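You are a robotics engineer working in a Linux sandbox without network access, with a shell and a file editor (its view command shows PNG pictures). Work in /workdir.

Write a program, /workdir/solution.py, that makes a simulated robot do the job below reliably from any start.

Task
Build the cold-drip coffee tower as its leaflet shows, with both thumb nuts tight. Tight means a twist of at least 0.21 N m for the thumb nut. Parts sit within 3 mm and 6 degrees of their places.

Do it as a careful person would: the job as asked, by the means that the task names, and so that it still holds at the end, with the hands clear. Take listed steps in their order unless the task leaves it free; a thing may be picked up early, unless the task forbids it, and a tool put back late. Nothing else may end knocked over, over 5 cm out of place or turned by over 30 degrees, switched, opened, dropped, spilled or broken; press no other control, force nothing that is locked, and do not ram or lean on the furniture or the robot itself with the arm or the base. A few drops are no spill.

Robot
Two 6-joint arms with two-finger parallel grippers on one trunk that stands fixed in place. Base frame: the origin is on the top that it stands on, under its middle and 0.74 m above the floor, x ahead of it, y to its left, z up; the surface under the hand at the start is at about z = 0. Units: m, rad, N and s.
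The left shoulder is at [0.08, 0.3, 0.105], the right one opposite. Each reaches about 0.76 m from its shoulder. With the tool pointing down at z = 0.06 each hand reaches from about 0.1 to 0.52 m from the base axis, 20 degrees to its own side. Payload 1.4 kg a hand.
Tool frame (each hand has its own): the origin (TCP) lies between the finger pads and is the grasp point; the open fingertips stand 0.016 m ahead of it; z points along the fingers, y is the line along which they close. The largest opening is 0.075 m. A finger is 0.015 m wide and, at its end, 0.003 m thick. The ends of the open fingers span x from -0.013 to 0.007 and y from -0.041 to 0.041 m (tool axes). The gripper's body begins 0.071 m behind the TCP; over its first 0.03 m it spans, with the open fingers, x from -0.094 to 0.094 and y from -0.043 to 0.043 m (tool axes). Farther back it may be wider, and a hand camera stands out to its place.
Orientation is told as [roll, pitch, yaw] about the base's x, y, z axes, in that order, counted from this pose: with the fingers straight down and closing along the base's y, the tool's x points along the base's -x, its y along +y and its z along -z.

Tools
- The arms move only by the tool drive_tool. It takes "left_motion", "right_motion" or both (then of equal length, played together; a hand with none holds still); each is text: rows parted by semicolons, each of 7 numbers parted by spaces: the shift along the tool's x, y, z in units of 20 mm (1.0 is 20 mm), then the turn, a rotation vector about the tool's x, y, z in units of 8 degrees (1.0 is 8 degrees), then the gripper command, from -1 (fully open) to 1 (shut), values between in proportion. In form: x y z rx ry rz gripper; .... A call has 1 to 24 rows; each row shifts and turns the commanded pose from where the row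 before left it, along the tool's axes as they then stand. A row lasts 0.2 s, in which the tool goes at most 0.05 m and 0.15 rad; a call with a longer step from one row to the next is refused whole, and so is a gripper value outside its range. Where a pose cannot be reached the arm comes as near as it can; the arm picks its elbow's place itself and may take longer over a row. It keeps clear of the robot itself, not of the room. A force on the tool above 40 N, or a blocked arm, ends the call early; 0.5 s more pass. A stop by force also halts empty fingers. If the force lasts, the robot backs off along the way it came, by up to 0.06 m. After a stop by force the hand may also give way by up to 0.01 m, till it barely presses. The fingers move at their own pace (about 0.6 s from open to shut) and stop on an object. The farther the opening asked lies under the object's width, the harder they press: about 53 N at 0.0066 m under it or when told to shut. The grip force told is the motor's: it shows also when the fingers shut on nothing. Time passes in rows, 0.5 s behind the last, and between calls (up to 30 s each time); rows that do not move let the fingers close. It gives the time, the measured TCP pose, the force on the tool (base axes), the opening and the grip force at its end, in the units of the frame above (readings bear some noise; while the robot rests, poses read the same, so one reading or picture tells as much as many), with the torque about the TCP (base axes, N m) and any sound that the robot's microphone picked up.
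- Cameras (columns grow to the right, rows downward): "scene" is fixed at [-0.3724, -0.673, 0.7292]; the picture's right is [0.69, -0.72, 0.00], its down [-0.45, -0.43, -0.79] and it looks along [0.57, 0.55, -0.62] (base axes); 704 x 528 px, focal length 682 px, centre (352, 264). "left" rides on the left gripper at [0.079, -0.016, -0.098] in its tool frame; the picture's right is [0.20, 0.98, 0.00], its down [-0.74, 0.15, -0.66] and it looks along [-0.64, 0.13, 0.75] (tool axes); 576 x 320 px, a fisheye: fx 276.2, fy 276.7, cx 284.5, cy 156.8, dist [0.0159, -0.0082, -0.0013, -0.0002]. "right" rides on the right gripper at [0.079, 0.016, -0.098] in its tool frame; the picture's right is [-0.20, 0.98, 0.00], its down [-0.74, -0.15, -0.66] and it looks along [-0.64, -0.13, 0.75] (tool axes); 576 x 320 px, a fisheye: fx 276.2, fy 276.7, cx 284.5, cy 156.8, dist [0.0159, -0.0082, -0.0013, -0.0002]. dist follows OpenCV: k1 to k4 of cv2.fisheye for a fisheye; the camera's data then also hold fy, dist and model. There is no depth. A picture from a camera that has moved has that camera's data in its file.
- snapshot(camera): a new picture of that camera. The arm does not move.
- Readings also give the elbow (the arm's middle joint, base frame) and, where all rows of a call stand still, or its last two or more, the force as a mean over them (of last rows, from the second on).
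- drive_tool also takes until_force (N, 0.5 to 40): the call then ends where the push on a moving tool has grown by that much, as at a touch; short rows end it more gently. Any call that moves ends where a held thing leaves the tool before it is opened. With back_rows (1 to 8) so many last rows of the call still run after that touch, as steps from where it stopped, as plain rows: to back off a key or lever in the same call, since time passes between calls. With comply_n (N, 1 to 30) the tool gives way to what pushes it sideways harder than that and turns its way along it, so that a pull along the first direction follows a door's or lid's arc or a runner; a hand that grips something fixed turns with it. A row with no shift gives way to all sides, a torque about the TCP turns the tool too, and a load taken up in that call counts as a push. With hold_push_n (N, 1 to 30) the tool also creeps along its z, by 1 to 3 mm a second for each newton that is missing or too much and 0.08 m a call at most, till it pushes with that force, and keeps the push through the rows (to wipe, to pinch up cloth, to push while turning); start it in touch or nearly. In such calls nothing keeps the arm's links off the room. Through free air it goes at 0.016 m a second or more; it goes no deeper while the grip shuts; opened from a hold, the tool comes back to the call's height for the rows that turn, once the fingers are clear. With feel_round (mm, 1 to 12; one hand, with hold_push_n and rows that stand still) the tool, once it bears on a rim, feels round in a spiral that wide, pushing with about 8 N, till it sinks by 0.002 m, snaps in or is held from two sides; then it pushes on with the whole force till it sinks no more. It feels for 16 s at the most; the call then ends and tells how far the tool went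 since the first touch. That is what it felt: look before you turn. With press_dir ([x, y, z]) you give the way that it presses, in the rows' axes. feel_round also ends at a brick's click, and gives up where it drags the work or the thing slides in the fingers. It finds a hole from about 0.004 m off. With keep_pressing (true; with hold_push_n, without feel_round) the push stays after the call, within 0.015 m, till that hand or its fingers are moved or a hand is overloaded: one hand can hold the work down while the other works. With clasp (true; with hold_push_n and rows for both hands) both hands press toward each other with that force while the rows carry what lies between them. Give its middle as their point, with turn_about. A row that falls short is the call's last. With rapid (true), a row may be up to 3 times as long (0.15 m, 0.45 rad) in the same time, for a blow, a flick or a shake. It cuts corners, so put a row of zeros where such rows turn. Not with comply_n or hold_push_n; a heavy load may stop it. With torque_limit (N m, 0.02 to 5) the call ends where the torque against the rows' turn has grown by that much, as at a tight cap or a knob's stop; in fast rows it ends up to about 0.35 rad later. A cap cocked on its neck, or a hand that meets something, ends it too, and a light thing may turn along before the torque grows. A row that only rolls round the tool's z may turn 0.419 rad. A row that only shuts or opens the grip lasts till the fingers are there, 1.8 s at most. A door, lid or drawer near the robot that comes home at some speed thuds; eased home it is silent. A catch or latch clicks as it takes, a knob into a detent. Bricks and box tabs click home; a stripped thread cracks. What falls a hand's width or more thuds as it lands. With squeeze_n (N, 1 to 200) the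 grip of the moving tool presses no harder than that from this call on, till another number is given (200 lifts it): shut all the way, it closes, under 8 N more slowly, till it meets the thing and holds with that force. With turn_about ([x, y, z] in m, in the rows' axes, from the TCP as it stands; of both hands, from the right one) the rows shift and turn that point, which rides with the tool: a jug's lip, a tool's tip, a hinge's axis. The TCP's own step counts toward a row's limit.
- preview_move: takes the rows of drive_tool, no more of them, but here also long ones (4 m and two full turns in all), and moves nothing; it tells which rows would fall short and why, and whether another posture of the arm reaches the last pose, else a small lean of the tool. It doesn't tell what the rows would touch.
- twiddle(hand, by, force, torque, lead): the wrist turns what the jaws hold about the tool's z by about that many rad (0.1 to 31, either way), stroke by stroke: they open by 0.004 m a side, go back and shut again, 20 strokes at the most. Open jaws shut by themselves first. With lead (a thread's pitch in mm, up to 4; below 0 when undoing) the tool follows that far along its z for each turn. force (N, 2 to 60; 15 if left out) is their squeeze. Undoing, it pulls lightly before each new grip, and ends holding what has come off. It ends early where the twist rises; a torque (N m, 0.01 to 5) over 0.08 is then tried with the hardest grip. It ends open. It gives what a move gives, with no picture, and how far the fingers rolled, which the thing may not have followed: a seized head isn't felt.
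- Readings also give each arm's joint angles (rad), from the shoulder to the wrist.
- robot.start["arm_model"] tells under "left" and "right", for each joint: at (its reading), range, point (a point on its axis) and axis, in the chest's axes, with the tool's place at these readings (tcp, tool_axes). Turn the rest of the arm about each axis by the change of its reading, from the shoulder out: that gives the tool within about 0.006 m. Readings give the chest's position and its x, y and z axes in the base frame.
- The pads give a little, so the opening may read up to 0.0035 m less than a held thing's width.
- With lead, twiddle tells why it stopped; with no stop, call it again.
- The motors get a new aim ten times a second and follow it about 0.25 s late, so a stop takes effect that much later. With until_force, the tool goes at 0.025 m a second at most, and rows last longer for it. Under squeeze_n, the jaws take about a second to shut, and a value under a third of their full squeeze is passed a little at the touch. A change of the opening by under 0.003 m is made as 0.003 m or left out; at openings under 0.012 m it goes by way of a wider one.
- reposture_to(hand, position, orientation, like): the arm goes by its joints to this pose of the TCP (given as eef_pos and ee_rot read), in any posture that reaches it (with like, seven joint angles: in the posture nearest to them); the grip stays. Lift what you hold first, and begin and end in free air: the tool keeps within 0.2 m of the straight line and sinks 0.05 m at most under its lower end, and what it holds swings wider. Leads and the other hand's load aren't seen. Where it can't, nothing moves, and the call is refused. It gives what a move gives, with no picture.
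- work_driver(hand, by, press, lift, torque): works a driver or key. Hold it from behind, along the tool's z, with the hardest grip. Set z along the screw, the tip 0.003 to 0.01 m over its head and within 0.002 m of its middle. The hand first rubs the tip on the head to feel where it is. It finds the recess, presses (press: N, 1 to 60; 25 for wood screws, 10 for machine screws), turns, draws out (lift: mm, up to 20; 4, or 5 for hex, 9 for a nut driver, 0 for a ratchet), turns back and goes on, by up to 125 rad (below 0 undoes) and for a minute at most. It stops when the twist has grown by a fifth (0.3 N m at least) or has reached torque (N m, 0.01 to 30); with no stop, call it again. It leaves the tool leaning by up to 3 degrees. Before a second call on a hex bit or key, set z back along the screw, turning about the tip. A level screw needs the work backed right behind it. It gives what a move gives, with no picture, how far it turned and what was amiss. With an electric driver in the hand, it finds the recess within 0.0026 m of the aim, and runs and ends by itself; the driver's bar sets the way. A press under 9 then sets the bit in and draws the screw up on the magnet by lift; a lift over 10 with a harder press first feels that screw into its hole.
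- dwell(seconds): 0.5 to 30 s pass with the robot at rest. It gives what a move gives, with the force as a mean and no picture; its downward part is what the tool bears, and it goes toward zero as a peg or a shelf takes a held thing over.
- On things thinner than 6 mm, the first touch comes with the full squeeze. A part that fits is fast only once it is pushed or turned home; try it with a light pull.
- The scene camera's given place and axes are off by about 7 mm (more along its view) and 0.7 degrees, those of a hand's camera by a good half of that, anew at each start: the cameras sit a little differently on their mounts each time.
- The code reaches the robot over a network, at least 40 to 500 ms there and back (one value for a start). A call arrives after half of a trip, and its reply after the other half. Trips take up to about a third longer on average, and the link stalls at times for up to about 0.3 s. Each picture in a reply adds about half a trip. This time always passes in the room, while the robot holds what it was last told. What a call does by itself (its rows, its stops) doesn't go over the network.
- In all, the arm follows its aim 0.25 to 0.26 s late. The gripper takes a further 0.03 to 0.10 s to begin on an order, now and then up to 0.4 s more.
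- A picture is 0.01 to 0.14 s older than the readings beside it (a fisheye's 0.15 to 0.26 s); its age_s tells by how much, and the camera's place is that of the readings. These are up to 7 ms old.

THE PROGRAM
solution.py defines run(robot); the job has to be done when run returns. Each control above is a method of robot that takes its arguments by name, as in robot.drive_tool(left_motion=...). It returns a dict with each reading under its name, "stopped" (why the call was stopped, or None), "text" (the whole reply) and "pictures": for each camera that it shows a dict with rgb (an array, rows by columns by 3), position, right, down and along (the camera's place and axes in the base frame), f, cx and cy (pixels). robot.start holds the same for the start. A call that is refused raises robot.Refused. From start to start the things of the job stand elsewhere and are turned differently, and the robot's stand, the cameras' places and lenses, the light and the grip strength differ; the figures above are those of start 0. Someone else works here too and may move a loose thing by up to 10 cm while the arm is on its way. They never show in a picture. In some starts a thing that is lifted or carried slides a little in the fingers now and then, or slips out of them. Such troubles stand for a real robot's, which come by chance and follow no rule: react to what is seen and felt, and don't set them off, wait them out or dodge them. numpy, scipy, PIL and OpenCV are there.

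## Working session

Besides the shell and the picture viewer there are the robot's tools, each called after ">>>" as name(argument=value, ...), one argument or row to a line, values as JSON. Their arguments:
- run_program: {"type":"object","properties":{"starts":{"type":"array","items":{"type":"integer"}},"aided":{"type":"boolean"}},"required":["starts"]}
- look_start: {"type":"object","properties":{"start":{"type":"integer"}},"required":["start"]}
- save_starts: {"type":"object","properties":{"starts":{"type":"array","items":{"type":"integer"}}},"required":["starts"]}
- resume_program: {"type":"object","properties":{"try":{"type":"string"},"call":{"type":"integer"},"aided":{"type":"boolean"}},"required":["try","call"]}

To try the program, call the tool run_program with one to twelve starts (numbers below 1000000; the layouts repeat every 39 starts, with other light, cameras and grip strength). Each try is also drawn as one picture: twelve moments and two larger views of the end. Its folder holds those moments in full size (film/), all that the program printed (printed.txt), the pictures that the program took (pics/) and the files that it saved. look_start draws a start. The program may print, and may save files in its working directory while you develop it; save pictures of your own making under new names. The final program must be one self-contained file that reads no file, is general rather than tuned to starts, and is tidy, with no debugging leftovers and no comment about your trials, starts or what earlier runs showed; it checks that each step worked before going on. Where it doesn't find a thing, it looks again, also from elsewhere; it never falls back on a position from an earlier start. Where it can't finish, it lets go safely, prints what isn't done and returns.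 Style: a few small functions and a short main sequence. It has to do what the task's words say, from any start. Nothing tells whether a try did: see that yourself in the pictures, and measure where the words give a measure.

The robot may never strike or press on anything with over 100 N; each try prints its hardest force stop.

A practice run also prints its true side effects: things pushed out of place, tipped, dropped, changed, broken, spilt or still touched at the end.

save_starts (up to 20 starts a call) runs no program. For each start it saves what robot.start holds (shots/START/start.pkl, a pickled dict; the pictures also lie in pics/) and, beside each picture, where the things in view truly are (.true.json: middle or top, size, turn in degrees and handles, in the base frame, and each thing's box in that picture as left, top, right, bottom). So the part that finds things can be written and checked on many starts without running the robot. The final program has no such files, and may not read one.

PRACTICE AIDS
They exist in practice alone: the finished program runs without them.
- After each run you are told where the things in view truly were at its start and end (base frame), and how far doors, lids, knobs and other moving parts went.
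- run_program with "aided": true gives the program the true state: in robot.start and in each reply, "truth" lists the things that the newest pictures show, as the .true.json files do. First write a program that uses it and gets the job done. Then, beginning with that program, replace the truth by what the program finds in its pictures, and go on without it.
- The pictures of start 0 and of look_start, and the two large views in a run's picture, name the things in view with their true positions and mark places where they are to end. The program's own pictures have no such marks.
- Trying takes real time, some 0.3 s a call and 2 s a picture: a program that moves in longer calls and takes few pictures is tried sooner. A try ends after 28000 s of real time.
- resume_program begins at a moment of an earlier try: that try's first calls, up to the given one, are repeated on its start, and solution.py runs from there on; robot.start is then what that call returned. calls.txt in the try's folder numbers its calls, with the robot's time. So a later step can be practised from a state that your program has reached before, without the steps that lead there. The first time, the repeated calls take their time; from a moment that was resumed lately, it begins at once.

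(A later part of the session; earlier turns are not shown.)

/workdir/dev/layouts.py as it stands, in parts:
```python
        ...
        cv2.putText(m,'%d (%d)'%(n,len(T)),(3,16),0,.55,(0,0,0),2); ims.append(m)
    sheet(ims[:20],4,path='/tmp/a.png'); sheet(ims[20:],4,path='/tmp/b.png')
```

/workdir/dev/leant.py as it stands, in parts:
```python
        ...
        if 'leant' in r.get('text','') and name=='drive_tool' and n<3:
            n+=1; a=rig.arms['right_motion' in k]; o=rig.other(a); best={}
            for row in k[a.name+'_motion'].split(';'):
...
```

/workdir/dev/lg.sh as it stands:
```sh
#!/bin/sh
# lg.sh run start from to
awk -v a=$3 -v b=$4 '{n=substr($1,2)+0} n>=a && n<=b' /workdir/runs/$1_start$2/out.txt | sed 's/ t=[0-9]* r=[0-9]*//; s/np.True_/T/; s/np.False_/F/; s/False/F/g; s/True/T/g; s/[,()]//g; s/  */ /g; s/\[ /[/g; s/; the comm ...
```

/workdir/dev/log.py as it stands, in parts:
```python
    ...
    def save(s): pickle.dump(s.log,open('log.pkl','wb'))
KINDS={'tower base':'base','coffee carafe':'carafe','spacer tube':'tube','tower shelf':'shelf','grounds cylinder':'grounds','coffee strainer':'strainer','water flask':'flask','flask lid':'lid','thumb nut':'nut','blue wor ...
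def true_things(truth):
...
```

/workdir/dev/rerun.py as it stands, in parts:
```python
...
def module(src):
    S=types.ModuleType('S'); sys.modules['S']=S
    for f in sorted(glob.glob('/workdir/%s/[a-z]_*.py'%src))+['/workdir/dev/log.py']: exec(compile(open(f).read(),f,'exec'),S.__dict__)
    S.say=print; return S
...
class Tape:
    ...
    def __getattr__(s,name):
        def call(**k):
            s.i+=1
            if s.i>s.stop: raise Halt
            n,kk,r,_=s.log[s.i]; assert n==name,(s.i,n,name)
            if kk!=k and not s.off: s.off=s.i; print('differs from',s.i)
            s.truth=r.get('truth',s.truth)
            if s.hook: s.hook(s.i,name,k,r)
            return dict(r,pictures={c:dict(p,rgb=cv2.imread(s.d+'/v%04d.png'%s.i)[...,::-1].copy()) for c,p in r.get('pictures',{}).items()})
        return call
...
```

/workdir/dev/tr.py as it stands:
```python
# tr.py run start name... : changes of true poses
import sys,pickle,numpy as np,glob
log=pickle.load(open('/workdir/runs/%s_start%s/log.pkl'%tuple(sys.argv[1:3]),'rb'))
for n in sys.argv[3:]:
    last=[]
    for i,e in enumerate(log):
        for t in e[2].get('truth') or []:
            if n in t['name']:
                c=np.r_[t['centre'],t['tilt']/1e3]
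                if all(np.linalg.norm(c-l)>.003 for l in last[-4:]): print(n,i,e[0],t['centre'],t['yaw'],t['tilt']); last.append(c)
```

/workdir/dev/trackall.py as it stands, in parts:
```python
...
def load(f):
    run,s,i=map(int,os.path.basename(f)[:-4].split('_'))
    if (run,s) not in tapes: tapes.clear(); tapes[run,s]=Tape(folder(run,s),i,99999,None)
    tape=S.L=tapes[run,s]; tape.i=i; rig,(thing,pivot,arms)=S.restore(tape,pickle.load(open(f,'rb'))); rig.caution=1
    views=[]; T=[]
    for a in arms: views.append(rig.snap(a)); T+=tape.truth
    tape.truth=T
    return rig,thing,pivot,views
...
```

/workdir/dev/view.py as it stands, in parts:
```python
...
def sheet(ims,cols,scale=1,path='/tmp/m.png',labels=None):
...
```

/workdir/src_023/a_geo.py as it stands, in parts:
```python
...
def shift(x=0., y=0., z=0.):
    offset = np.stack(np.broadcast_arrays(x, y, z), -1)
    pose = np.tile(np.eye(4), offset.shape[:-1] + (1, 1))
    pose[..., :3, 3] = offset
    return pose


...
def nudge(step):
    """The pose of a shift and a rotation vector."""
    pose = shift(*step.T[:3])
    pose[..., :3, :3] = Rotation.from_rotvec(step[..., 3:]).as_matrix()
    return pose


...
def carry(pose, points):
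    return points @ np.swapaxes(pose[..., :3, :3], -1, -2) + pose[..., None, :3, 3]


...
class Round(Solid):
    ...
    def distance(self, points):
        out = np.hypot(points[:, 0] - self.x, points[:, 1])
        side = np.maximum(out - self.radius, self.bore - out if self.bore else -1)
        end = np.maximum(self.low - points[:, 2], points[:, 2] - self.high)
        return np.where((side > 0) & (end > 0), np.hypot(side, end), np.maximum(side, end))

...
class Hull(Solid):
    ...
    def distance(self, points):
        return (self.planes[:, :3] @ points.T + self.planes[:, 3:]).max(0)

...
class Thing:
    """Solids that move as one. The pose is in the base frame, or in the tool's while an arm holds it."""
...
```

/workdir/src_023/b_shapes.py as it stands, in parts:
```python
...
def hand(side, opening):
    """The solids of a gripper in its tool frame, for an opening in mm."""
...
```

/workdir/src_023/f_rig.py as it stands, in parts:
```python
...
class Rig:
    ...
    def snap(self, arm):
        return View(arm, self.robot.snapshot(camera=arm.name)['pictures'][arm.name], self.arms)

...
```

```bash
cd /workdir && export OMP_NUM_THREADS=1 OPENBLAS_NUM_THREADS=1 && python3 dev/errs.py 023 | cut -c1-170; python3 dev/audit.py 023 2>&1 | cut -c1-250; grep -h "REVIEW\|CENTRE" runs/023_start254/out.txt | cut -c1-700; grep -n "PRINT Setback" runs/023_start{238,265,268,270,271,247}/out.txt | cut -c10-130
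```

```text
tart236  cara 1.0/0 grou 1.0/0 stra 1.0/0 flas 2.0/0 lid 1.4/0 | base tilt 0 0 jumps []
tart238  cara 1.4/0 grou 0.0/0 stra 1.0/0 flas 1.4/0 lid 1.4/0 | base tilt 0 0 jumps []
tart245  cara 1.4/0 grou 0.0/0 stra 1.4/0 flas 1.4/0 lid 0.0/0 | base tilt 0 0 jumps []
tart247  cara 1.0/0 grou 2.0/0 stra 1.4/0 flas 1.0/0 lid 1.4/0 | base tilt 0 0 jumps []
tart248  cara 1.0/0 grou 1.4/0 stra 2.2/0 flas 1.0/0 lid 1.0/0 | base tilt 0 0 jumps []
tart254  cara 2.0/0 grou 0.0/0 stra 0.0/0 flas 1.4/0 lid 1.4/0 | base tilt 0 0 jumps []
tart257  cara 2.2/0 grou 2.2/0 stra 1.0/0 flas 1.0/0 lid 1.4/0 | base tilt 0 0 jumps []
tart265  cara 1.0/0 grou 2.2/0 stra 0.0/0 flas 1.0/0 lid 0.0/0 | base tilt 0 0 jumps [(1023, 3, 0.0), (1024, 3, 0.0), (1106, 3, 0.0)]
tart268  cara 2.0/0 grou 1.0/0 stra 1.0/0 flas 2.2/0 lid 1.4/0 | base tilt 0 0 jumps []
tart270  cara 1.4/0 grou 0.0/0 stra 1.0/0 flas 1.4/0 lid 1.4/0 | base tilt 0 0 jumps []
tart271  cara 0.0/0 grou 1.0/0 stra 2.0/0 flas 1.0/0 lid 1.0/0 | base tilt 0 0 jumps []
023_start236 flask@907 6mm gap 5
023_start247 carafe@50 99mm gap 0
023_start270 nut@539 58mm gap 33
023_start271 flask@488 85mm gap 23; flask@490 62mm gap 0
[1027 t=1689 r=4330] REVIEW None carafe [ 1.4 -0.1  0.7] m0; tube [0.1 0.5 0.6] m0; tube [-0.   1.   0.5] m0; shelf [-0.8  0.4  0.5] m0; grounds [0.2 0.4 0.6] m0; strainer [-0.   0.2  0.5] m0; tube [ 0.2 -0.3  0.5] m0; tube [ 0.6 -0.4  0.6] m0; shelf [-0.   0.4  0.7] m0; nut [-0.5  0.1 -7.3] m0; nut [ 0.6  0.5 -7.2] m0; flask [-0.6 -0.9  0.6] m0; lid [-1.6 -0.8  0.4] m0
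[1027 t=1689 r=4330] CENTRE flask [-0.6 -0.9] true[-0.3 -2. ] lid [-1.6 -0.8] true[-1.1 -0.9]
[1046 t=1714 r=4391]  CENTRED flask [-4.   1.6] true[0.9 0.6] lid [-0.3  0.6] true[0.7 0.5]
[1066 t=1785 r=4482] REVIEW None carafe [ 1.3 -0.5  0.9] m0; tube [0.  0.5 0.7] m0; tube [-0.1  0.9  0.6] m0; shelf [-0.9  0.   0.6] m0; grounds [0.1 0.4 0.6] m0; strainer [-0.   0.4  0.4] m0; tube [-0.  -0.   0.6] m0; tube [ 0.4 -0.4  0.7] m0; shelf [0.  0.6 0.5] m0; nut [-0.5 -0.  -7.4] m0; nut [ 0.4  0.4 -7.3] m0; flask [-2.7  1.4  0.4] m0; lid [0.2 0.7 0.4] m0
start238/out.txt:224:[351 t=527 r=1424] PRINT Setback at the strainer: the strainer did not go in. 
start238/out.txt:583:[780 t=1256 r=3366] PRINT Setback at the nut: the hand does not get to the nut. 
start238/out.txt:892:[1120 t=1809 r=4664] PRINT Setback at the flask: the flask did not go in. 
start265/out.txt:139:[244 t=475 r=1350] PRINT Setback at the shelf: no clear way for the right arm. 
start265/out.txt:152:[260 t=507 r=1423] PRINT Setback at the shelf: no clear way for the right arm. 
start265/out.txt:155:[261 t=515 r=1441] PRINT Setback at the shelf: no clear way for the right arm. 
start265/out.txt:168:[282 t=559 r=1520] PRINT Setback at the shelf: no clear way for the right arm. 
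start265/out.txt:276:[419 t=813 r=2033] PRINT Setback at the tube: the tube did not go in. 
start265/out.txt:332:[492 t=959 r=2343] PRINT Setback at the tube: the tube did not go in. 
start268/out.txt:773:[957 t=1580 r=4325] PRINT Setback at the lid: a pose was out of reach. 
start270/out.txt:159:[239 t=447 r=1442] PRINT Setback at the grounds: the grounds does not sit right. 
start270/out.txt:326:[423 t=752 r=2230] PRINT Setback at the shelf: stopped in row 7 (left hand): the held thing left the
start270/out.txt:376:[543 t=1000 r=2684] PRINT Setback at the nut: the nut is not where it was. 
start271/out.txt:101:[174 t=280 r=936] PRINT Setback at the shelf: the shelf is not where it was. 
start271/out.txt:280:[457 t=794 r=1923] PRINT Setback at the shelf: a pose was out of reach. 
start271/out.txt:309:[507 t=883 r=2101] PRINT Setback at the nut: the flask is not where it was. 
start271/out.txt:823:[1085 t=1865 r=4442] PRINT Setback at the lid: no clear way for the right arm. 
start247/out.txt:7:[51 t=102 r=576] PRINT Setback at the carafe: the carafe is not where it was. 
```

```bash
cd /workdir && dev/lg.sh 023 271 440 510 170 | grep -v "grip\|creep 0"; python3 dev/tr.py 023 271 flask | head; echo; dev/lg.sh 023 247 46 52 170 | tail -n +2; python3 dev/tr.py 023 247 carafe | head -4; cat dev/audit.py
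```

```text
[443] look l shelf 159/0.69 err[-10.6 -3.2 0.4] tilt 0.1/0 yaw 79.0/79.0
[444] slide miss [2.2 -0.5 2.8] F [4.2 2.1 1.5]
[445] creep 1 miss [[1.1 -0.4 1.1]]
[446] look l shelf 142/0.76 err[-10.4 -3.4 0.3] tilt 0.1/0 yaw 79.0/79.0
[447] slide miss [2.1 0.7 0.7] F [0.7 2.4 1.6]
[448] creep 1 miss [[0.0 0.3 -0.9]]
[449] look l shelf 149/0.47 err[-10.3 -3.3 0.5] tilt 0.1/0 yaw 78.9/79.0
[451] slide miss [0.4 0.4 1.2] F [0.7 -1.3 -3.7]
[452] look l shelf 190/0.37 err[-11.5 -3.6 0.4] tilt 0.1/2 yaw 78.9/76.0
[452] held off plan [0.1 -0.2 0.9 -0.3 0.5 0.9]
[452] ENTER shelf drop 0.0
[455] # drive_tool ["right hand out of reach approached as far as the arm can: row 24 row 24: the arm would meet the robot's body; short by 0.011 m and 0.052 rad"]
[457] PRINT Setback at the shelf: a pose was out of reach. 
[457] RECOVER 1
[457] ENTER shelf drop 0.0
[462] look lr shelf 370/0.67 err[-9.1 -4.4 0.2] tilt 4.0/5 yaw 129.6/129.0 | at [-7.1 -0.7 230.4] lean [3.3 -1.9] yaw -2.7 | base 37/0.53 err[-9. -3.5 0.4] tilt 0.2/0 yaw
[463] slide miss [-0.6 -0.7 -3.2] F [1.8 -5.6 6.5]
[466] creep 3 miss [[0.3 0.7 0.5] [-0.1 0.3 0.6]]
[468] look lr shelf 391/0.60 err[-9.2 -4.2 0.9] tilt 0.2/1 yaw 132.2/131.0 | at [-0.7 0.1 223. ] lean [0.1 -0. ] yaw -0.1 | base 37/0.49 err[-9. -3.5 0.3] tilt 0.2/0 yaw 
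[472] creep 4 miss [[0.4 -0.4 -1.1] [0.3 -0.5 -1.1]]
[474] look lr shelf 380/0.62 err[-8.7 -4.2 0.5] tilt 0.3/1 yaw 132.2/132.0 | at [0.4 -0.1 220.7] lean [0.1 0. ] yaw -0.2 | base 33/0.51 err[-9. -3.5 0.3] tilt 0.2/0 yaw -
[475] slide miss [0.4 -0.6 -1. ] F [4.5 -5.8 4.1]
[477] look lr shelf 357/0.68 err[-8.7 -4.5 0.6] tilt 0.6/1 yaw 132.1/132.0 | at [0.7 -0.6 205.9] lean [0.5 -0.1] yaw -0.0 | base 34/0.39 err[-9. -3.4 0.2] tilt 0.2/0 yaw 
[477] ENTERED T
[478] slide miss [0. -1.1 0.5] F [3.9 -4.8 4.5]
[480] look lr shelf 353/0.67 err[-8.9 -4.1 0.3] tilt 0.6/1 yaw 132.1/132.0 | at [0.9 -0.3 196.7] lean [0.6 -0.1] yaw -0.3 | base 42/0.52 err[-9.3 -3.1 0.1] tilt 0.1/0 yaw
[480] RELEASE off [-0.9 0.3 1.7 -0.1 -0.6 -0.3]
[484] look lr shelf 313/0.72 err[-8.9 -3.3 0. ] tilt 0.2/0 yaw 131.9/132.0 | at [0.3 0. 195.5] lean [-0.1 0.1] yaw -0.6 | base 42/0.48 err[-9.2 -3.1 0. ] tilt 0.1/0 yaw -
[484] DONE mount shelf setbacks 1 err[-8.9 -3.3 0. ] tilt 0.2/0 yaw 131.9/132.0 [0.3 0. 195.5]
[484] CHECKPOINT 9 cpu 183 MB 375
[484] INSPECT nut err[-8.9 -3.8 0. ] tilt 0.2/0
[495] INSPECTED nut err[-8. -4.1 -0.3] tilt 0.0/0
[495] INSPECT nut err[-9.6 -4. 0.5] tilt 45.9/46
[503] INSPECTED nut err[-8.2 -2.8 -0.7] tilt 44.7/46
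[503] TAKE nut right cost 2.9 at [-6.7601 -2.4605 20.0177] t 40
[507] look r nut 42/0.80 err[-8.4 -3.4 0.4] tilt 0.5/0 MISS flask 15 78/0.06
[507] LOSE flask 15.13330319271557 np.int6478 np.float640.05598329240108244 err[-70.4 85.2 10.7] tilt 0.3/90
[507] PRINT Setback at the nut: the flask is not where it was. 
[507] RECOVER 1
flask 0 start [0.434, -0.376, 0.05] -135.0 0
flask 0 start [0.449, -0.212, 0.025] 155.0 0
flask 488 drive_tool [0.434, -0.461, 0.039] 176.0 90
flask 490 drive_tool [0.496, -0.466, 0.039] 1.0 90
flask 1042 drive_tool [0.493, -0.464, 0.066] 1.0 89
flask 1044 drive_tool [0.183, -0.098, 0.283] -29.0 3
flask 1044 drive_tool [0.449, -0.212, 0.025] 155.0 0
flask 1045 drive_tool [0.199, -0.097, 0.258] -31.0 2
flask 1050 drive_tool [0.199, -0.096, 0.245] -30.0 2
flask 1057 drive_tool [0.2, -0.095, 0.235] -30.0 0

[46] CHECKPOINT 0 cpu 87 MB 321
[46] TAKE carafe left cost 2.7 at [-0.7399 0.6209 35.7412] t 15
[49] grip l 75.0 -> 74.8 0.1
[51] look l carafe 182/0.04 err[93.8 38.1 2.1] tilt 0.2/0 MISS carafe 17 182/0.04
[51] LOSE carafe 17.075934414080297 np.int64182 np.float640.0365508198239963 err[93.8 38.1 2.1] tilt 0.2/0
[51] PRINT Setback at the carafe: the carafe is not where it was. 
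[51] RECOVER 1
[52] grip l 4.0 -> 3.5 0.1
carafe 0 start [0.442, 0.07, 0.043] -114.0 0
carafe 50 drive_tool [0.356, 0.02, 0.043] -112.0 0
carafe 107 drive_tool [0.357, 0.019, 0.076] -111.0 0
carafe 109 drive_tool [0.253, -0.089, 0.088] -58.0 0
# for each jump of a thing that no hand holds: the least distance between it and the commanded path of the hands
import sys; sys.path.insert(0,'/workdir/dev')
from rerun import *
S=module('src'); from scipy.spatial.transform import Rotation
def pose(r,h):
    T=S.shift(*r[h+'_eef_pos']); T[:3,:3]=Rotation.from_euler('xyz',r[h+'_ee_rot']).as_matrix(); return T@S.DOWN
HP={h:np.vstack([s.points for s in S.hand(k,50)])[::3] for h,k in S.SIDES.items()}
for run in sys.argv[1:]:
  for d in sorted(glob.glob('/workdir/runs/%s_start*'%run)):
    log=pickle.load(open(d+'/log.pkl','rb')); r=log[0][2]; paths={}; seen={}; out=[]; tcp={}
    for i,(n,k,rep,_) in enumerate(log):
        paths[i]=[]
        if n=='drive_tool':
            for h in S.SIDES:
                if h+'_motion' in k:
                    T=pose(r,h)
                    for row in k[h+'_motion'].split(';'): T=T@S.nudge(np.array(row.split(),float)[:6]*np.repeat([.02,8*S.DEG],3)); paths[i].append((h,T))
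        if 'left_eef_pos' in rep: r=rep
        T=[t for t in rep.get('truth') or [] if t['name'] in S.KINDS]
        for name in {t['name'] for t in T}:
            now=[t for t in T if t['name']==name]; old=seen.get(name)
            if old and len(old[1])==len(now):
                for t in old[1]:
                    dist=min(np.linalg.norm(np.subtract(t['centre'],u['centre'])) for u in now)
                    gripped=any(old[2][h+'_grasp_force']>5 and np.linalg.norm(np.subtract(old[2][h+'_eef_pos'],t['centre']))<.09 for h in S.SIDES)
                    if dist>.006 and not gripped:
                        th=S.true_things([t])[0]; P=[p for j in range(old[0]+1,i+1) for p in paths[j]]
                        gap=min([th.distance(S.carry(T_,HP[h])).min() for h,T_ in P],default=9)
                        u=min(now,key=lambda u:np.linalg.norm(np.subtract(t['centre'],u['centre'])))
                        if abs(u['centre'][2]-t['centre'][2])<.006 or t['centre'][2]<.06: out.append('%s@%d %dmm gap %d'%(S.KINDS[name],i,dist*1e3,gap*1e3))
            seen[name]=(i,now,r)
    if out: print(d[14:],'; '.join(out[:8]))
```

```bash
cd /workdir && dev/lg.sh 023 265 225 300 170 | grep -v "grip\|creep 0"; echo ....; dev/lg.sh 023 265 375 420 150 | grep -v "grip\|creep 0"
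```

```text
[226] look lr tube 91/0.77 err[-4.9 -1.6 0. ] tilt 0.5/0 | at [75.1 0.3 25. ] lean [-0. 0.2] | base 310/0.66 err[-4.3 -2.1 0. ] tilt 0.4/0 yaw -62.2/118.0
[226] DONE mount tube setbacks 0 err[-4.9 -1.6 0. ] tilt 0.5/0 [75.1 0.3 25. ]
[226] CHECKPOINT 3 cpu 116 MB 319
[226] TAKE shelf left cost 4.1 at [8.1199 28.4519 19.0177] t 40
[232] look l shelf 205/0.83 err[-3. -1.4 0.1] tilt 0.0/0 yaw 47.8/48.0
[233] slide miss [0.3 0.7 -0.6] F [-1.6 -2.9 1.0]
[234] look l shelf 214/0.82 err[-2.9 -1.6 0. ] tilt 0.0/0 yaw 47.8/48.0
[235] slide miss [-0.6 1.9 -0.1] F [-1.8 -1.8 2.3]
[238] creep 3 miss [[0.2 -0.7 -0.1]]
[239] look l shelf 223/0.77 err[-2.7 -1.7 0. ] tilt 0.1/0 yaw 47.9/48.0
[241] slide miss [0.7 1.6 0.9] F [-1.6 -0.2 -4.0]
[242] look l shelf 205/0.83 err[-2. -1.1 -0.4] tilt 0.2/0 yaw 47.5/47.0
[242] held off plan [-0.5 0.1 -0.0 0.2 -0.2 0.0]
[242] ENTER shelf drop 0.0
[244] PRINT Setback at the shelf: no clear way for the right arm. 
[244] RECOVER 1
[244] ENTER shelf drop 0.0
[248] look lr shelf 332/0.75 err[-3.6 -3.2 -0.1] tilt 1.3/1 yaw -63.0/-63.0 | at [-1. 1.3 240.4] lean [1.2 -0.8] yaw -0.7 | base 141/0.73 err[-4. -2.1 0. ] tilt 0.3/0 yaw
[249] slide miss [-0.5 -0.1 -3.2] F [2.8 -4.9 4.5]
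[250] creep 1 miss [[-0.3 0.4 -0.2] [-0.6 0.2 -2.1]]
[252] look lr shelf 304/0.72 err[-3.8 -3.3 0.7] tilt 0.5/1 yaw -62.5/-63.0 | at [-0.7 -0.2 221.2] lean [0.6 -0.2] yaw -0.2 | base 130/0.77 err[-4.1 -2.2 -0. ] tilt 0.2/0 
[254] creep 2 miss [[0.3 0.1 -0.9] [0.4 0.1 -0.8]]
[256] look lr shelf 303/0.74 err[-3.2 -3.6 0.7] tilt 0.4/0 yaw -62.3/-63.0 | at [-0.1 0.2 221.2] lean [-0.1 -0.2] yaw 0.0 | base 136/0.76 err[-4. -2.2 -0. ] tilt 0.2/0 ya
[257] slide miss [-1.3 0.9 11.3] F [2.5 -3.0 6.6]
[259] look lr shelf 298/0.73 err[-3.6 -4.1 0.4] tilt 0.4/0 yaw -62.2/-63.0 | at [-1.4 0.1 218.9] lean [-0.2 0.2] yaw 0.1 | base 134/0.78 err[-3.4 -2.6 -0. ] tilt 0.3/0 ya
[260] slide miss [0.7 0.7 -0.9] F [-2.5 4.7 -5.9]
[260] PRINT Setback at the shelf: no clear way for the right arm. 
[260] RECOVER 2
[260] ENTER shelf drop 0.0
[261] PRINT Setback at the shelf: no clear way for the right arm. 
[261] RECOVER 3
[261] ENTER shelf drop 0.0
[266] look lr shelf 346/0.73 err[-3.5 -3.4 0.5] tilt 0.8/1 yaw -62.8/-63.0 | at [-0.1 -0.3 240.1] lean [0.5 -0.7] yaw -0.6 | base 101/0.71 err[-3.8 -2.5 -0. ] tilt 0.2/0 
[267] slide miss [3.3 1. 1.5] F [2.2 -3.7 4.4]
[270] creep 3 miss [[-0.6 -0.0 1.1] [-0.6 -0.0 -0.6]]
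[272] look lr shelf 334/0.76 err[-3.7 -3.3 -0.1] tilt 0.6/1 yaw -62.3/-62.0 | at [-0.4 -0.6 222.5] lean [0.6 0.4] yaw -0.0 | base 96/0.72 err[-4. -2.7 -0.1] tilt 0.2/0 ya
[276] creep 4 miss [[0.8 0.5 -0.1] [1.0 0.6 0.8]]
[278] look lr shelf 337/0.76 err[-3.3 -3.6 0.7] tilt 0.7/1 yaw -62.2/-62.0 | at [-0.4 1.2 222.3] lean [-0.3 -0.5] yaw -0.0 | base 97/0.72 err[-4.1 -2.8 -0.1] tilt 0.1/0 y
[279] slide miss [-0.1 -0.3 -0.1] F [2.2 -4.8 4.1]
[281] look lr shelf 314/0.76 err[-3.6 -3.2 0.3] tilt 0.1/0 yaw -62.2/-62.0 | at [0.7 -2.1 207. ] lean [0.3 -0.3] yaw 0.8 | base 93/0.75 err[-3.2 -2.3 -0.2] tilt 0.4/0 yaw
[282] slide miss [2.1 0.7 -0.9] F [-3.4 4.6 -5.4]
[282] PRINT Setback at the shelf: no clear way for the right arm. 
[282] RECOVER 4
[282] ENTER shelf drop 0.0
[288] look lr shelf 325/0.77 err[-3.3 -2.9 0.5] tilt 0.4/0 yaw -62.6/-63.0 | at [-0.6 4. 240.2] lean [-0.3 0.2] yaw -0.1 | base 148/0.76 err[-3.6 -3.4 -0.2] tilt 0.0/0 ya
[289] slide miss [-0.7 -0.4 0.2] F [2.7 -4.2 4.5]
[290] creep 1 miss [[-0.6 0.4 -0.4] [-0.8 0.3 -0.3]]
[292] look lr shelf 322/0.78 err[-3.8 -3. 0.7] tilt 0.1/0 yaw -62.6/-63.0 | at [-0.5 0.3 221.4] lean [-0. -0.1] yaw -0.2 | base 150/0.79 err[-3.8 -3.4 -0.2] tilt 0.1/0 ya
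[294] look lr shelf 329/0.79 err[-3.8 -2.9 0.7] tilt 0.1/0 yaw -62.7/-63.0 | at [-0.6 0.4 221.3] lean [-0.1 -0.1] yaw -0.3 | base 150/0.79 err[-3.9 -3.4 -0.2] tilt 0.1/0 
[295] slide miss [-0.5 -1.1 1. ] F [2.8 -4.2 4.2]
[297] look lr shelf 318/0.76 err[-4.3 -3.7 0.6] tilt 0.1/0 yaw -62.5/-62.0 | at [1.1 -0.7 208.3] lean [0. 0.2] yaw -0.2 | base 139/0.78 err[-4. -3.2 -0.1] tilt 0.1/0 yaw 
[297] ENTERED T
[298] slide miss [-1.1 -0.2 6.4] F [1.1 -0.8 2.7]
[300] look lr shelf 270/0.78 err[-3.6 -3.2 0.4] tilt 0.9/1 yaw -62.3/-62.0 | at [-0.5 -0.3 111.8] lean [-1. -0.] yaw -0.1 | base 254/0.67 err[-4.1 -3.5 0.1] tilt 0.1/0 ya
[300] RELEASE off [-0.5 -0.3 6.8 0.0 -1.0 -0.1]
....
[375] slide miss [1.3 -0.1 -0.5] F [2.1 -6.0 3.5]
[376] creep 1 miss [[-0.1 0.6 -0.6]]
[378] look lr strainer 147/0.53 err[-3.4 -1.7 1. ] tilt 0.8/2 | at [-0.6 -0.9 155.7] lean [0.6 0. ] | base 219/0.69 err[-4.2 -3.3 0. ] tilt 0.4/0 yaw 
[382] creep 4 miss [[0.1 -0.4 -2.0]]
[384] look lr strainer 157/0.55 err[-4. -2.6 0.8] tilt 0.5/2 | at [0.3 0.2 153.5] lean [0.4 0.2] | base 223/0.71 err[-4.2 -3.1 0. ] tilt 0.3/0 yaw -62
[385] slide miss [1. 0.7 1.1] F [3.1 -5.4 3.6]
[387] look lr strainer 89/0.48 err[-4.1 -3.1 0.2] tilt 0.8/2 | at [-0.5 1.9 141.9] lean [0.5 -0.3] | base 218/0.71 err[-4.2 -3. 0.1] tilt 0.4/0 yaw -6
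[387] ENTERED T
[388] slide miss [0.1 0.2 1.5] F [2.8 -5.3 3.7]
[390] look lr strainer 79/0.51 err[-4.1 -2.1 0.4] tilt 1.0/3 | at [-1.1 0.9 133. ] lean [0.5 -0.5] | base 212/0.71 err[-4.1 -3. 0.1] tilt 0.3/0 yaw -6
[393] creep 3 miss [[-0.4 -0.3 -0.2]]
[393] RELEASE off [-0.6 -0.2 11.8 0.5 -0.5 -0.4]
[397] look lr strainer 46/0.56 err[-3.7 -1.2 -0.3] tilt 1.2/0 | at [-0. 0.6 119.4] lean [0.6 -0.7] | base 217/0.69 err[-4. -3.1 0.1] tilt 0.3/0 yaw -6
[397] DONE mount strainer setbacks 0 err[-3.7 -1.2 -0.3] tilt 1.2/0 [-0. 0.6 119.4]
[397] CHECKPOINT 6 cpu 178 MB 319
[397] TAKE tube right cost 2.4 at [-3.2638 2.7387 69.3413] t 35
[404] look r tube 72/0.85 err[-5.1 -3.2 0.2] tilt 0.2/0
[405] slide miss [0.2 0.9 -1. ] F [1.0 0.6 2.5]
[406] look r tube 83/0.85 err[-5. -3.2 0.1] tilt 0.2/0
[407] slide miss [-0.4 1.1 -0.6] F [2.2 2.5 2.5]
[408] creep 1 miss [[0.1 0.8 -0.7]]
[409] look r tube 102/0.76 err[-5.1 -3.2 0.2] tilt 0.2/0
[411] slide miss [0.5 -0.2 1.9] F [-2.4 0.9 -2.9]
[412] look r tube 72/0.81 err[-3.8 -4.4 -2. ] tilt 2.1/0
[412] held off plan [-0.6 -0.1 1.5 0.4 -2.1 -0.2]
[412] SET DOWN
[414] look r tube 72/0.83 err[-5.4 -5.6 -2.3] tilt 0.6/2
[415] slide miss [-1.7 1. -1.3] F [0.3 2.4 5.1]
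[415] RELEASE off [-2.5 -0.2 -2.4 0.0 0.4 -0.0]
[419] look lr tube 77/0.84 err[-4.3 -6.7 -1. ] tilt 1.8/0
[419] PRINT Setback at the tube: the tube did not go in. 
[419] RECOVER 1
[420] TAKE tube right cost 2.3 at [-3.2638 2.7387 69.3413] t 35
```

```bash
cd /workdir && export OMP_NUM_THREADS=1 OPENBLAS_NUM_THREADS=1 && cat > /tmp/a.py <<'E'
import sys; sys.path.insert(0,'/workdir/dev')
from rerun import *
S=module('src'); from scipy.spatial.transform import Rotation
def pose(r,h):
    T=S.shift(*r[h+'_eef_pos']); T[:3,:3]=Rotation.from_euler('xyz',r[h+'_ee_rot']).as_matrix(); return T@S.DOWN
d='/workdir/runs/023_start271'; log=pickle.load(open(d+'/log.pkl','rb')); ims=[];lab=[]
fl=S.Thing('flask',S.shift(.434,-.376,.011))
for i in range(483,496):
    n,k,rep,_=log[i]
    T=[(t['centre'],t['yaw'],t['tilt']) for t in rep.get('truth') or [] if t['name']=='water flask']
    print(i,n,[x for x in k if 'motion' in x] or k,rep.get('clock'),rep.get('right_eef_pos'),rep.get('right_force'),T,[l for l in rep['text'].split('\n') if 'heard' in l])
    if n=='drive_tool' and 'right_motion' in k:
        P=pose(r,'right'); G=[]
        for row in k['right_motion'].split(';'):
            P=P@S.nudge(np.array(row.split(),float)[:6]*np.repeat([.02,8*S.DEG],3)); pts=np.vstack([s.points for s in S.hand(-1,4)]); G.append(int(1e3*fl.distance(S.carry(P,pts)).min()))
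        print('    gaps',G)
    if 'right_eef_pos' in rep: r=rep
    if n=='snapshot': ims.append(cv2.imread(d+'/v%04d.png'%i)[::-1,::-1,::-1]); lab.append(i)
sheet(ims,2,1,'/tmp/a.png',lab)
E
python3 /tmp/a.py
```

```text
483 snapshot {'camera': 'left'} None None None [([0.434, -0.376, 0.05], -135.0, 0)] []
484 snapshot {'camera': 'right'} None None None [([0.434, -0.376, 0.05], -135.0, 0)] []
485 drive_tool ['left_motion'] 831.4 [0.2723, -0.2653, 0.2658] [0.4, -0.4, 1.4] [([0.434, -0.376, 0.05], -135.0, 0)] []
486 drive_tool ['left_motion'] 836.8 [0.272, -0.2652, 0.2656] [0.3, -1.1, 0.9] [([0.434, -0.376, 0.05], -135.0, 0)] []
487 drive_tool ['left_motion'] 838.2 [0.2719, -0.2651, 0.2655] [0.5, -0.9, 2.0] [([0.434, -0.376, 0.05], -135.0, 0)] []
488 drive_tool ['right_motion'] 841.4 [0.3934, -0.4475, 0.0592] [0.6, 0.8, 2.6] [([0.434, -0.461, 0.039], 176.0, 90)] []
    gaps [213, 187, 150, 113, 78, 46, 24, 24, 30, 32, 33, 33]
489 snapshot {'camera': 'right'} None None None [([0.434, -0.461, 0.039], 176.0, 90)] []
490 drive_tool ['right_motion'] 844.5 [0.4554, -0.4785, 0.0765] [-6.2, 1.6, -2.5] [([0.496, -0.466, 0.039], 1.0, 90)] []
    gaps [22, 23, 24, 24, 24, 26, 27, 28, 28, 28]
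491 snapshot {'camera': 'right'} None None None [([0.496, -0.466, 0.039], 1.0, 90)] []
492 drive_tool ['right_motion'] 849.7 [0.3177, -0.3591, 0.0866] [3.1, -3.5, 1.1] [([0.496, -0.466, 0.039], 1.0, 90)] []
    gaps [52, 70, 94, 107, 113, 114, 103, 93, 79, 66, 57, 50, 46, 46, 50, 56, 62, 66, 68, 68, 68]
493 snapshot {'camera': 'right'} None None None [([0.496, -0.466, 0.039], 1.0, 90)] []
494 drive_tool ['right_motion'] 852.3 [0.3539, -0.4689, 0.0512] [-3.3, 4.5, -0.2] [([0.496, -0.466, 0.039], 1.0, 90)] []
    gaps [50, 45, 47, 52, 58, 61, 62, 62]
495 snapshot {'camera': 'right'} None None None [([0.496, -0.466, 0.039], 1.0, 90)] []
```

View /tmp/a.png

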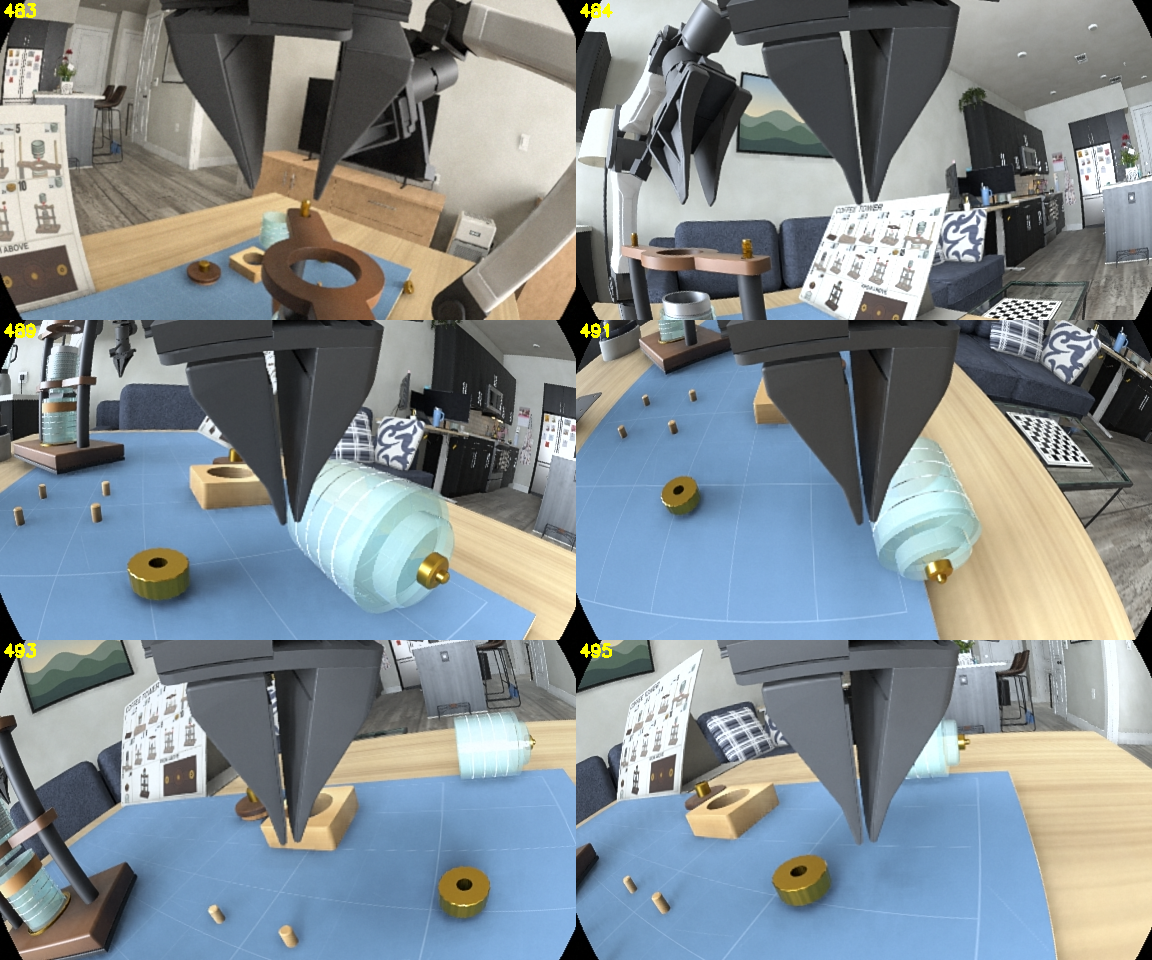

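```bash
cd /workdir && dev/lg.sh 023 238 262 352 160 | grep -v "grip\|creep" | head -60; echo ....; dev/lg.sh 023 238 1075 1121 160 | grep -v "grip\|creep"
```

```text
[262] look r grounds 136/0.78 err[-2. 1. -0.1] tilt 0.3/0
[264] slide miss [0.1 -1.7 -3.6] F [-0.7 1.3 -3.9]
[265] look r grounds 115/0.78 err[-1.4 0.8 -0.1] tilt 0.3/0
[265] held off plan [-1.8 -0.0 -2.4 -0.2 -0.4 0.1]
[265] ENTER grounds drop 0.0
[271] look rl grounds 172/0.76 err[-1.5 -1.3 0.1] tilt 1.1/1 | at [-3.3 -3.5 131.3] lean [1. 0.6] | base 267/0.74 err[-2.6 -1.4 0.4] tilt 0.1/0 yaw -23.7/-23.0
[272] slide miss [-0.9 -0.6 -1. ] F [6.5 2.1 2.0]
[275] look rl grounds 155/0.76 err[-1.5 -1.9 -0.4] tilt 0.6/1 | at [0.1 -0.6 116.7] lean [0.5 0.3] | base 256/0.72 err[-2.6 -1.3 0.4] tilt 0.1/0 yaw -23.8/-23.0
[278] look rl grounds 157/0.77 err[-1.8 -1.5 -0.2] tilt 0.4/0 | at [-0.3 -0.3 117.8] lean [0.5 0.1] | base 259/0.74 err[-2.5 -1.3 0.5] tilt 0.0/0 yaw -23.8/-23.
[279] slide miss [-1.1 -0.7 8.7] F [2.1 1.4 2.8]
[281] look rl grounds 141/0.77 err[-2.4 -2. 0.2] tilt 0.9/1 | at [-0.5 -0.5 112.5] lean [-0.3 -0.8] | base 263/0.76 err[-2.4 -1.5 0.2] tilt 0.1/0 yaw -23.7/-23.
[282] slide miss [-2.9 -0.1 -2.3] F [-5.0 -4.1 -5.2]
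[285] look rl grounds 155/0.78 err[-1.8 -1. 0.9] tilt 0.7/1 | at [-2.3 -1.9 125.1] lean [-0.2 -0.7] | base 191/0.71 err[-2.7 -1. 0.3] tilt 0.1/0 yaw -23.6/-23.0
[286] slide miss [-1. -1. -2.3] F [-4.6 -3.4 -4.5]
[291] look rl grounds 143/0.79 err[-1.4 -1.2 0.9] tilt 0.5/1 | at [-1.1 0.3 117.2] lean [0.3 0.4] | base 174/0.68 err[-2.6 -1.1 0.3] tilt 0.1/0 yaw -23.6/-23.0
[297] look rl grounds 136/0.76 err[-2. -1. 0.2] tilt 0.7/1 | at [-1.4 -0.8 116.4] lean [0.3 0.7] | base 175/0.74 err[-2.7 -1.1 0.3] tilt 0.1/0 yaw -23.7/-23.0
[299] slide miss [0.7 1.3 -2.3] F [5.6 3.1 2.2]
[301] look rl grounds 152/0.81 err[-1.2 -1.6 0.4] tilt 0.4/0 | at [-0.5 1.6 100.6] lean [0.4 0.4] | base 164/0.79 err[-2.6 -1.4 0.3] tilt 0.1/0 yaw -23.8/-23.0
[301] ENTERED T
[301] RELEASE off [-1.7 0.0 1.6 -0.5 -0.2 0.4]
[305] look lr grounds 141/0.78 err[-1.5 -1.9 -0.6] tilt 0.4/0 | at [-0.4 1.5 98.8] lean [-0.3 0. ] | base 237/0.78 err[-2.6 -1.5 0.2] tilt 0.0/0 yaw -23.7/-23.0
[305] DONE mount grounds setbacks 0 err[-1.5 -1.9 -0.6] tilt 0.4/0 [-0.4 1.5 98.8]
[305] CHECKPOINT 5 cpu 112 MB 323
[305] TAKE strainer left cost 3.5 at [3.2811 5.683 44.634 ] t 60
[310] look l strainer 4/0.76 err[-0.1 -0.9 -0.2] tilt 0.1/0
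[312] look l strainer 72/0.57 err[-0.5 -0.5 -0.2] tilt 0.2/0
[313] slide miss [-1.4 -0.5 -1.4] F [0.0 1.6 2.8]
[314] look l strainer 82/0.63 err[-0.7 -0.2 -0. ] tilt 0.2/0
[315] slide miss [1. -0.5 3. ] F [0.1 2.6 1.8]
[317] look l strainer 146/0.59 err[-0.7 0.1 0.2] tilt 0.2/0
[319] slide miss [-0.8 -0.7 -2.7] F [-1.0 0.8 -3.0]
[320] look l strainer 128/0.56 err[-0.6 0.4 0.7] tilt 0.5/0
[320] held off plan [-0.4 -0.0 -0.9 -0.0 -1.1 0.0]
[320] ENTER strainer drop 0.012
[324] look lr strainer 215/0.40 err[-1.9 -1.5 5.8] tilt 0.4/1 | at [5.8 -1.7 174.4] lean [0. -0.5] | base 239/0.61 err[-2.5 -1.5 0.1] tilt 0.1/0 yaw -23.7/-23.0
[325] slide miss [-0.2 -0.3 -4.7] F [7.5 -7.6 3.0]
[331] look lr strainer 200/0.39 err[-2.1 -0.5 6. ] tilt 0.5/1 | at [1. 1.1 156.6] lean [-0.3 0.3] | base 247/0.63 err[-2.4 -1.3 0.2] tilt 0.1/0 yaw -23.6/-23.0
[335] look lr strainer 199/0.43 err[-2.2 -1.3 6.8] tilt 0.6/1 | at [-0.4 0.7 155.4] lean [0.4 0.4] | base 245/0.62 err[-2.4 -1.3 0.2] tilt 0.1/0 yaw -23.6/-23.0
[336] slide miss [0.5 0.6 0.7] F [8.5 -5.9 2.3]
[338] look lr strainer 222/0.58 err[-2.7 2.2 11. ] tilt 11.9/1 | at [0.8 -0.1 145.9] lean [-4.7 10.8] | base 252/0.62 err[-2.4 -1.2 0.3] tilt 0.1/0 yaw -23.5/-2
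[339] slide miss [-1.2 -0.5 -3.9] F [-8.6 6.6 -4.9]
[342] look lr strainer 132/0.47 err[-2.1 -0.8 -18. ] tilt 0.6/1 | at [-0.3 1.4 133.6] lean [0.6 -0.3] | base 319/0.67 err[-2.6 -1.1 0.1] tilt 0.1/0 yaw -23.5/-2
[342] ENTERED F
[342] SET DOWN
[346] look l strainer 228/0.47 err[-3.5 -0.7 -17.5] tilt 1.2/1
[347] slide miss [-0.2 -0.6 0.9] F [0.8 0.9 2.7]
[347] RELEASE off [-0.6 0.4 -0.1 0.2 0.0 -0.1]
[351] look lr strainer 46/0.70 err[-3. -0.7 0.4] tilt 0.4/0
[351] PRINT Setback at the strainer: the strainer did not go in. 
[351] RECOVER 1
[352] TAKE strainer right cost 2.2 at [-0.6711 3.8059 47.9215] t 25
....
[1082] look r nut 86/0.52 err[-1.5 -1.3 -0.7] tilt 0.6/0 | at [75.2 0.1 205.8] lean [0.1 0.5] | base 0/0.00 err[-2.2 -1.1 -0.5] tilt 0.4/0 yaw -23.4/-24.0
[1082] STROKE 34 firm z 205.76 w 0.042 0.1 F [-0.7 -0.7 -1.7] M -0.04 before: nut [0.501 -0.192 0.223] 132.0 base [0.432 -0.162 0.12] -24.0 0 TW [14 24 30 39 54
[1083] slide miss [0.5 -1.6 -1.4] F [-7.0 0.8 -4.9]
[1084] look r nut 85/0.50 err[-1.9 -1.4 -0.5] tilt 0.5/0 | at [75.3 0.1 205.8] lean [0.1 0.5] | base 0/0.00 err[-2.3 -1.3 -0.5] tilt 0.2/0 yaw -23.4/-24.0
[1091] look r nut 87/0.54 err[-2. -1.5 -0.4] tilt 0.6/0 | at [75.3 0.1 205.8] lean [0.2 0.5] | base 0/0.00 err[-2.2 -2.1 -0.4] tilt 0.2/0 yaw -23.7/-24.0
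[1091] STROKE 4 firm z 205.78 w 0.0414 0.0 F [-2.4 -0.7 -2.4] M -0.04 before: nut [0.501 -0.192 0.223] 129.0 base [0.432 -0.161 0.12] -24.0 0 TW [65]
[1092] DONE screw nut setbacks 0 err[-2. -1.5 -0.4] tilt 0.6/0 [75.3 0.1 205.8]
[1092] CHECKPOINT 13 cpu 213 MB 323
[1092] INSPECT flask err[-2.1 -4.6 -1. ] tilt 90.4/90
[1102] INSPECTED flask err[-3. -3.5 -0.6] tilt 89.7/90
[1102] TAKE flask right cost 6.3 at [0.3368 -0.0594 47.0603] t 110
[1106] look r flask 219/0.73 err[-2.2 -3.6 -0.7] tilt 89.1/90
[1107] slide miss [-1. -1.3 0.7] F [7.3 -1.8 1.1]
[1108] look r flask 236/0.71 err[-2.3 -3.9 -0.8] tilt 89.3/90
[1109] slide miss [-0.9 0. 0.7] F [0.2 -1.2 1.6]
[1110] look r flask 371/0.63 err[-2.5 -3.3 -0.6] tilt 89.9/90
[1112] slide miss [-5. 1.4 -9.8] F [-11.4 3.5 -4.3]
[1113] look r flask 348/0.63 err[-3. -3.6 0.8] tilt 91.4/91
[1113] held off plan [-0.5 0.2 -1.3 0.2 0.9 0.6]
[1113] SET DOWN
[1115] look r flask 349/0.64 err[-3.9 -2.9 0.4] tilt 90.9/90
[1116] slide miss [-3.4 2.8 0.3] F [-1.7 -0.3 4.9]
[1116] RELEASE off [-0.1 0.8 -4.2 0.1 1.1 -0.4]
[1120] look lr flask 240/0.74 err[-2.7 -2.8 -0.6] tilt 89.6/90
[1120] PRINT Setback at the flask: the flask did not go in. 
[1120] RECOVER 1
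[1121] TAKE flask right cost 2.6 at [0.0858 -0.0151 47.0038] t 95
```

```bash
cd /workdir && dev/lg.sh 023 270 205 262 160 | grep -v "grip\|creep"; echo ....; dev/lg.sh 023 265 1015 1030 160 | grep -v "grip"; python3 dev/tr.py 023 265 base
```

```text
[205] look l grounds 92/0.65 err[-7.4 -5.5 -0.2] tilt 0.6/0
[207] look l grounds 120/0.67 err[-7.4 -5.2 -0.2] tilt 0.6/0
[208] slide miss [1.3 0.8 0.4] F [3.7 -2.3 1.9]
[209] look l grounds 113/0.69 err[-7.3 -5.2 -0.3] tilt 0.5/0
[210] slide miss [0.5 -0.1 -0.6] F [0.6 -1.0 2.7]
[211] look l grounds 122/0.74 err[-7.3 -5.1 -0.4] tilt 0.5/0
[213] slide miss [0. 1.3 -2. ] F [-0.4 -1.7 -3.3]
[214] look l grounds 120/0.79 err[-6.7 -4.7 -0.6] tilt 0.1/0
[214] held off plan [-0.4 0.2 -0.5 -0.1 0.1 0.0]
[214] ENTER grounds drop 0.0
[221] look lr grounds 176/0.75 err[-7.5 -4.7 -0.3] tilt 6.6/8 | at [-7.8 3.3 132. ] lean [6.3 -2.1] | base 263/0.62 err[-7.6 -5.1 0.3] tilt 0.1/0 yaw 0.0/0.0
[222] slide miss [-1. 0.8 -1.3] F [1.6 -0.8 1.1]
[226] look lr grounds 171/0.73 err[-6.9 -4.8 0.4] tilt 0.3/1 | at [-0.4 0.4 118.5] lean [0.3 -0. ] | base 275/0.64 err[-7.7 -5.2 0.3] tilt 0.1/0 yaw -0.0/0.0
[229] look lr grounds 171/0.72 err[-6.8 -5.1 -0.1] tilt 0.6/1 | at [-0.4 0.1 118.1] lean [0.6 -0.1] | base 269/0.65 err[-7.7 -5.2 0.4] tilt 0.1/0 yaw -0.0/0.0
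[230] slide miss [0.2 0. 0.5] F [2.3 -0.2 2.4]
[232] look lr grounds 128/0.75 err[-6.7 -5.3 1.4] tilt 0.8/1 | at [-0.4 -0.1 103.5] lean [0.8 -0. ] | base 265/0.71 err[-7.7 -5.2 0.4] tilt 0.0/0 yaw -0.1/0.0
[232] ENTERED T
[233] slide miss [0. 0.3 -0.1] F [2.4 0.0 2.5]
[235] look lr grounds 162/0.75 err[-6.8 -4.8 0.8] tilt 0.5/0 | at [-0.4 0.5 99.9] lean [0.5 -0.1] | base 272/0.70 err[-7.6 -5.3 0.5] tilt 0.0/0 yaw -0.1/0.0
[235] RELEASE off [-0.0 -0.7 0.9 -0.3 -0.3 0.2]
[239] look lr grounds 135/0.71 err[-7.8 -5.8 -0.3] tilt 0.8/0 | at [-0.5 2.9 98.7] lean [0.7 -0.3] | base 283/0.64 err[-7.5 -5.6 0.4] tilt 0.0/0 yaw -0.0/0.0
[239] PRINT Setback at the grounds: the grounds does not sit right. 
[239] RECOVER 1
[240] TAKE grounds left cost 1.6 at [0.4532 -0.7849 43.5774] t 25
[244] look l grounds 87/0.73 err[-7.8 -5.5 -0.6] tilt 0.3/0 | at [-0.3 3.1 98.6] lean [0.2 -0.3] | base 132/0.63 err[-7.6 -5.4 0.3] tilt 0.0/0 yaw -0.0/0.0
[245] slide miss [1.2 -1. 1.1] F [1.9 -0.1 3.0]
[246] look l grounds 84/0.70 err[-7.8 -5.6 -0.6] tilt 0.4/0 | at [-0.5 3. 98.6] lean [0.4 -0.2] | base 138/0.61 err[-7.6 -5.5 0.3] tilt 0.0/0 yaw -0.0/0.0
[247] slide miss [0.8 1.2 0.3] F [0.8 -3.5 2.1]
[249] look l grounds 99/0.74 err[-8. -5.6 -0.3] tilt 0.2/0 | at [-0.4 2.9 98.9] lean [0.2 -0.1] | base 127/0.66 err[-7.6 -5.6 0.3] tilt 0.1/0 yaw -0.1/0.0
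[251] slide miss [-0.6 1.4 -1.9] F [-1.6 0.4 -4.9]
[252] look l grounds 106/0.77 err[-6.9 -5.2 -0.5] tilt 0.8/1 | at [-0.3 2.8 131.7] lean [-0.3 0.7] | base 109/0.56 err[-7.5 -5.4 0.2] tilt 0.1/0 yaw -0.0/0.0
[252] held off plan [-0.7 0.2 -0.7 0.1 -1.2 -0.0]
[252] ENTER grounds drop 0.0
[256] look lr grounds 168/0.74 err[-6.9 -5. 0.2] tilt 1.0/1 | at [-1. 3. 133.4] lean [0.8 0.5] | base 275/0.70 err[-7.4 -5.3 0.2] tilt 0.1/0 yaw -0.0/0.0
[257] slide miss [-0.5 1.5 -0.5] F [2.6 -1.1 2.2]
[260] look lr grounds 151/0.71 err[-7.5 -5.1 0.8] tilt 0.4/0 | at [-0.4 0.4 119.1] lean [0.3 0. ] | base 287/0.65 err[-7.3 -5.5 0.2] tilt 0.1/0 yaw 0.0/0.0
....
[1018] look r nut 85/0.73 err[-3.2 -3.1 0.4] tilt 0.1/0 | at [75.4 -0.1 208. ] lean [0.1 0.3] | base 0/0.00 err[-2.6 -2.8 -0.3] tilt 0.3/0 yaw -63.2/117.0
[1018] STROKE 64 free z 208.02 w 0.0421 0.1 F [2.1 -0.9 -4.0] M 0.01 before: nut [0.201 -0.157 0.225] -5.0 base [0.167 -0.09 0.12] 117.0 0 TW 
[1019] slide miss [-0.9 0.8 0.2] F [-2.0 2.7 -3.3]
[1020] look r nut 75/0.49 err[-3. -3. 0.4] tilt 0.1/0 | at [75.4 0. 208. ] lean [0. 0.2] | base 0/0.00 err[-2.6 -2.7 -0.3] tilt 0.3/0 yaw -63.2/117.0
[1021] creep 1 miss [[0.1 -0.0 0.1]]
[1025] look r nut 83/0.70 err[-3. -3. 0.1] tilt 0.2/0 | at [75.5 0. 207.8] lean [-0. 0.2] | base 0/0.00 err[-2.4 -2.6 -0.3] tilt 0.3/0 yaw -63.2/117.0
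[1025] STROKE 64 free z 207.79 w 0.0414 0.0 F [3.8 -1.2 -2.2] M 0.07 before: nut [0.201 -0.157 0.225] -55.0 base [0.167 -0.09 0.12] 117.0 0 TW 
[1026] slide miss [-0. -0.6 0.9] F [-1.7 2.1 -4.3]
[1027] look r nut 80/0.49 err[-3. -3. 0.2] tilt 0.2/0 | at [75.5 -0. 207.8] lean [0. 0.2] | base 0/0.00 err[-2.1 -2.5 -0.3] tilt 0.3/0 yaw -63.4/117.0
[1027] creep 0 miss [[-0.2 -0.6 0.5]]
base 0 start [0.167, -0.092, 0.12] 118.0 0
base 983 drive_tool [0.165, -0.09, 0.12] 117.0 1
```

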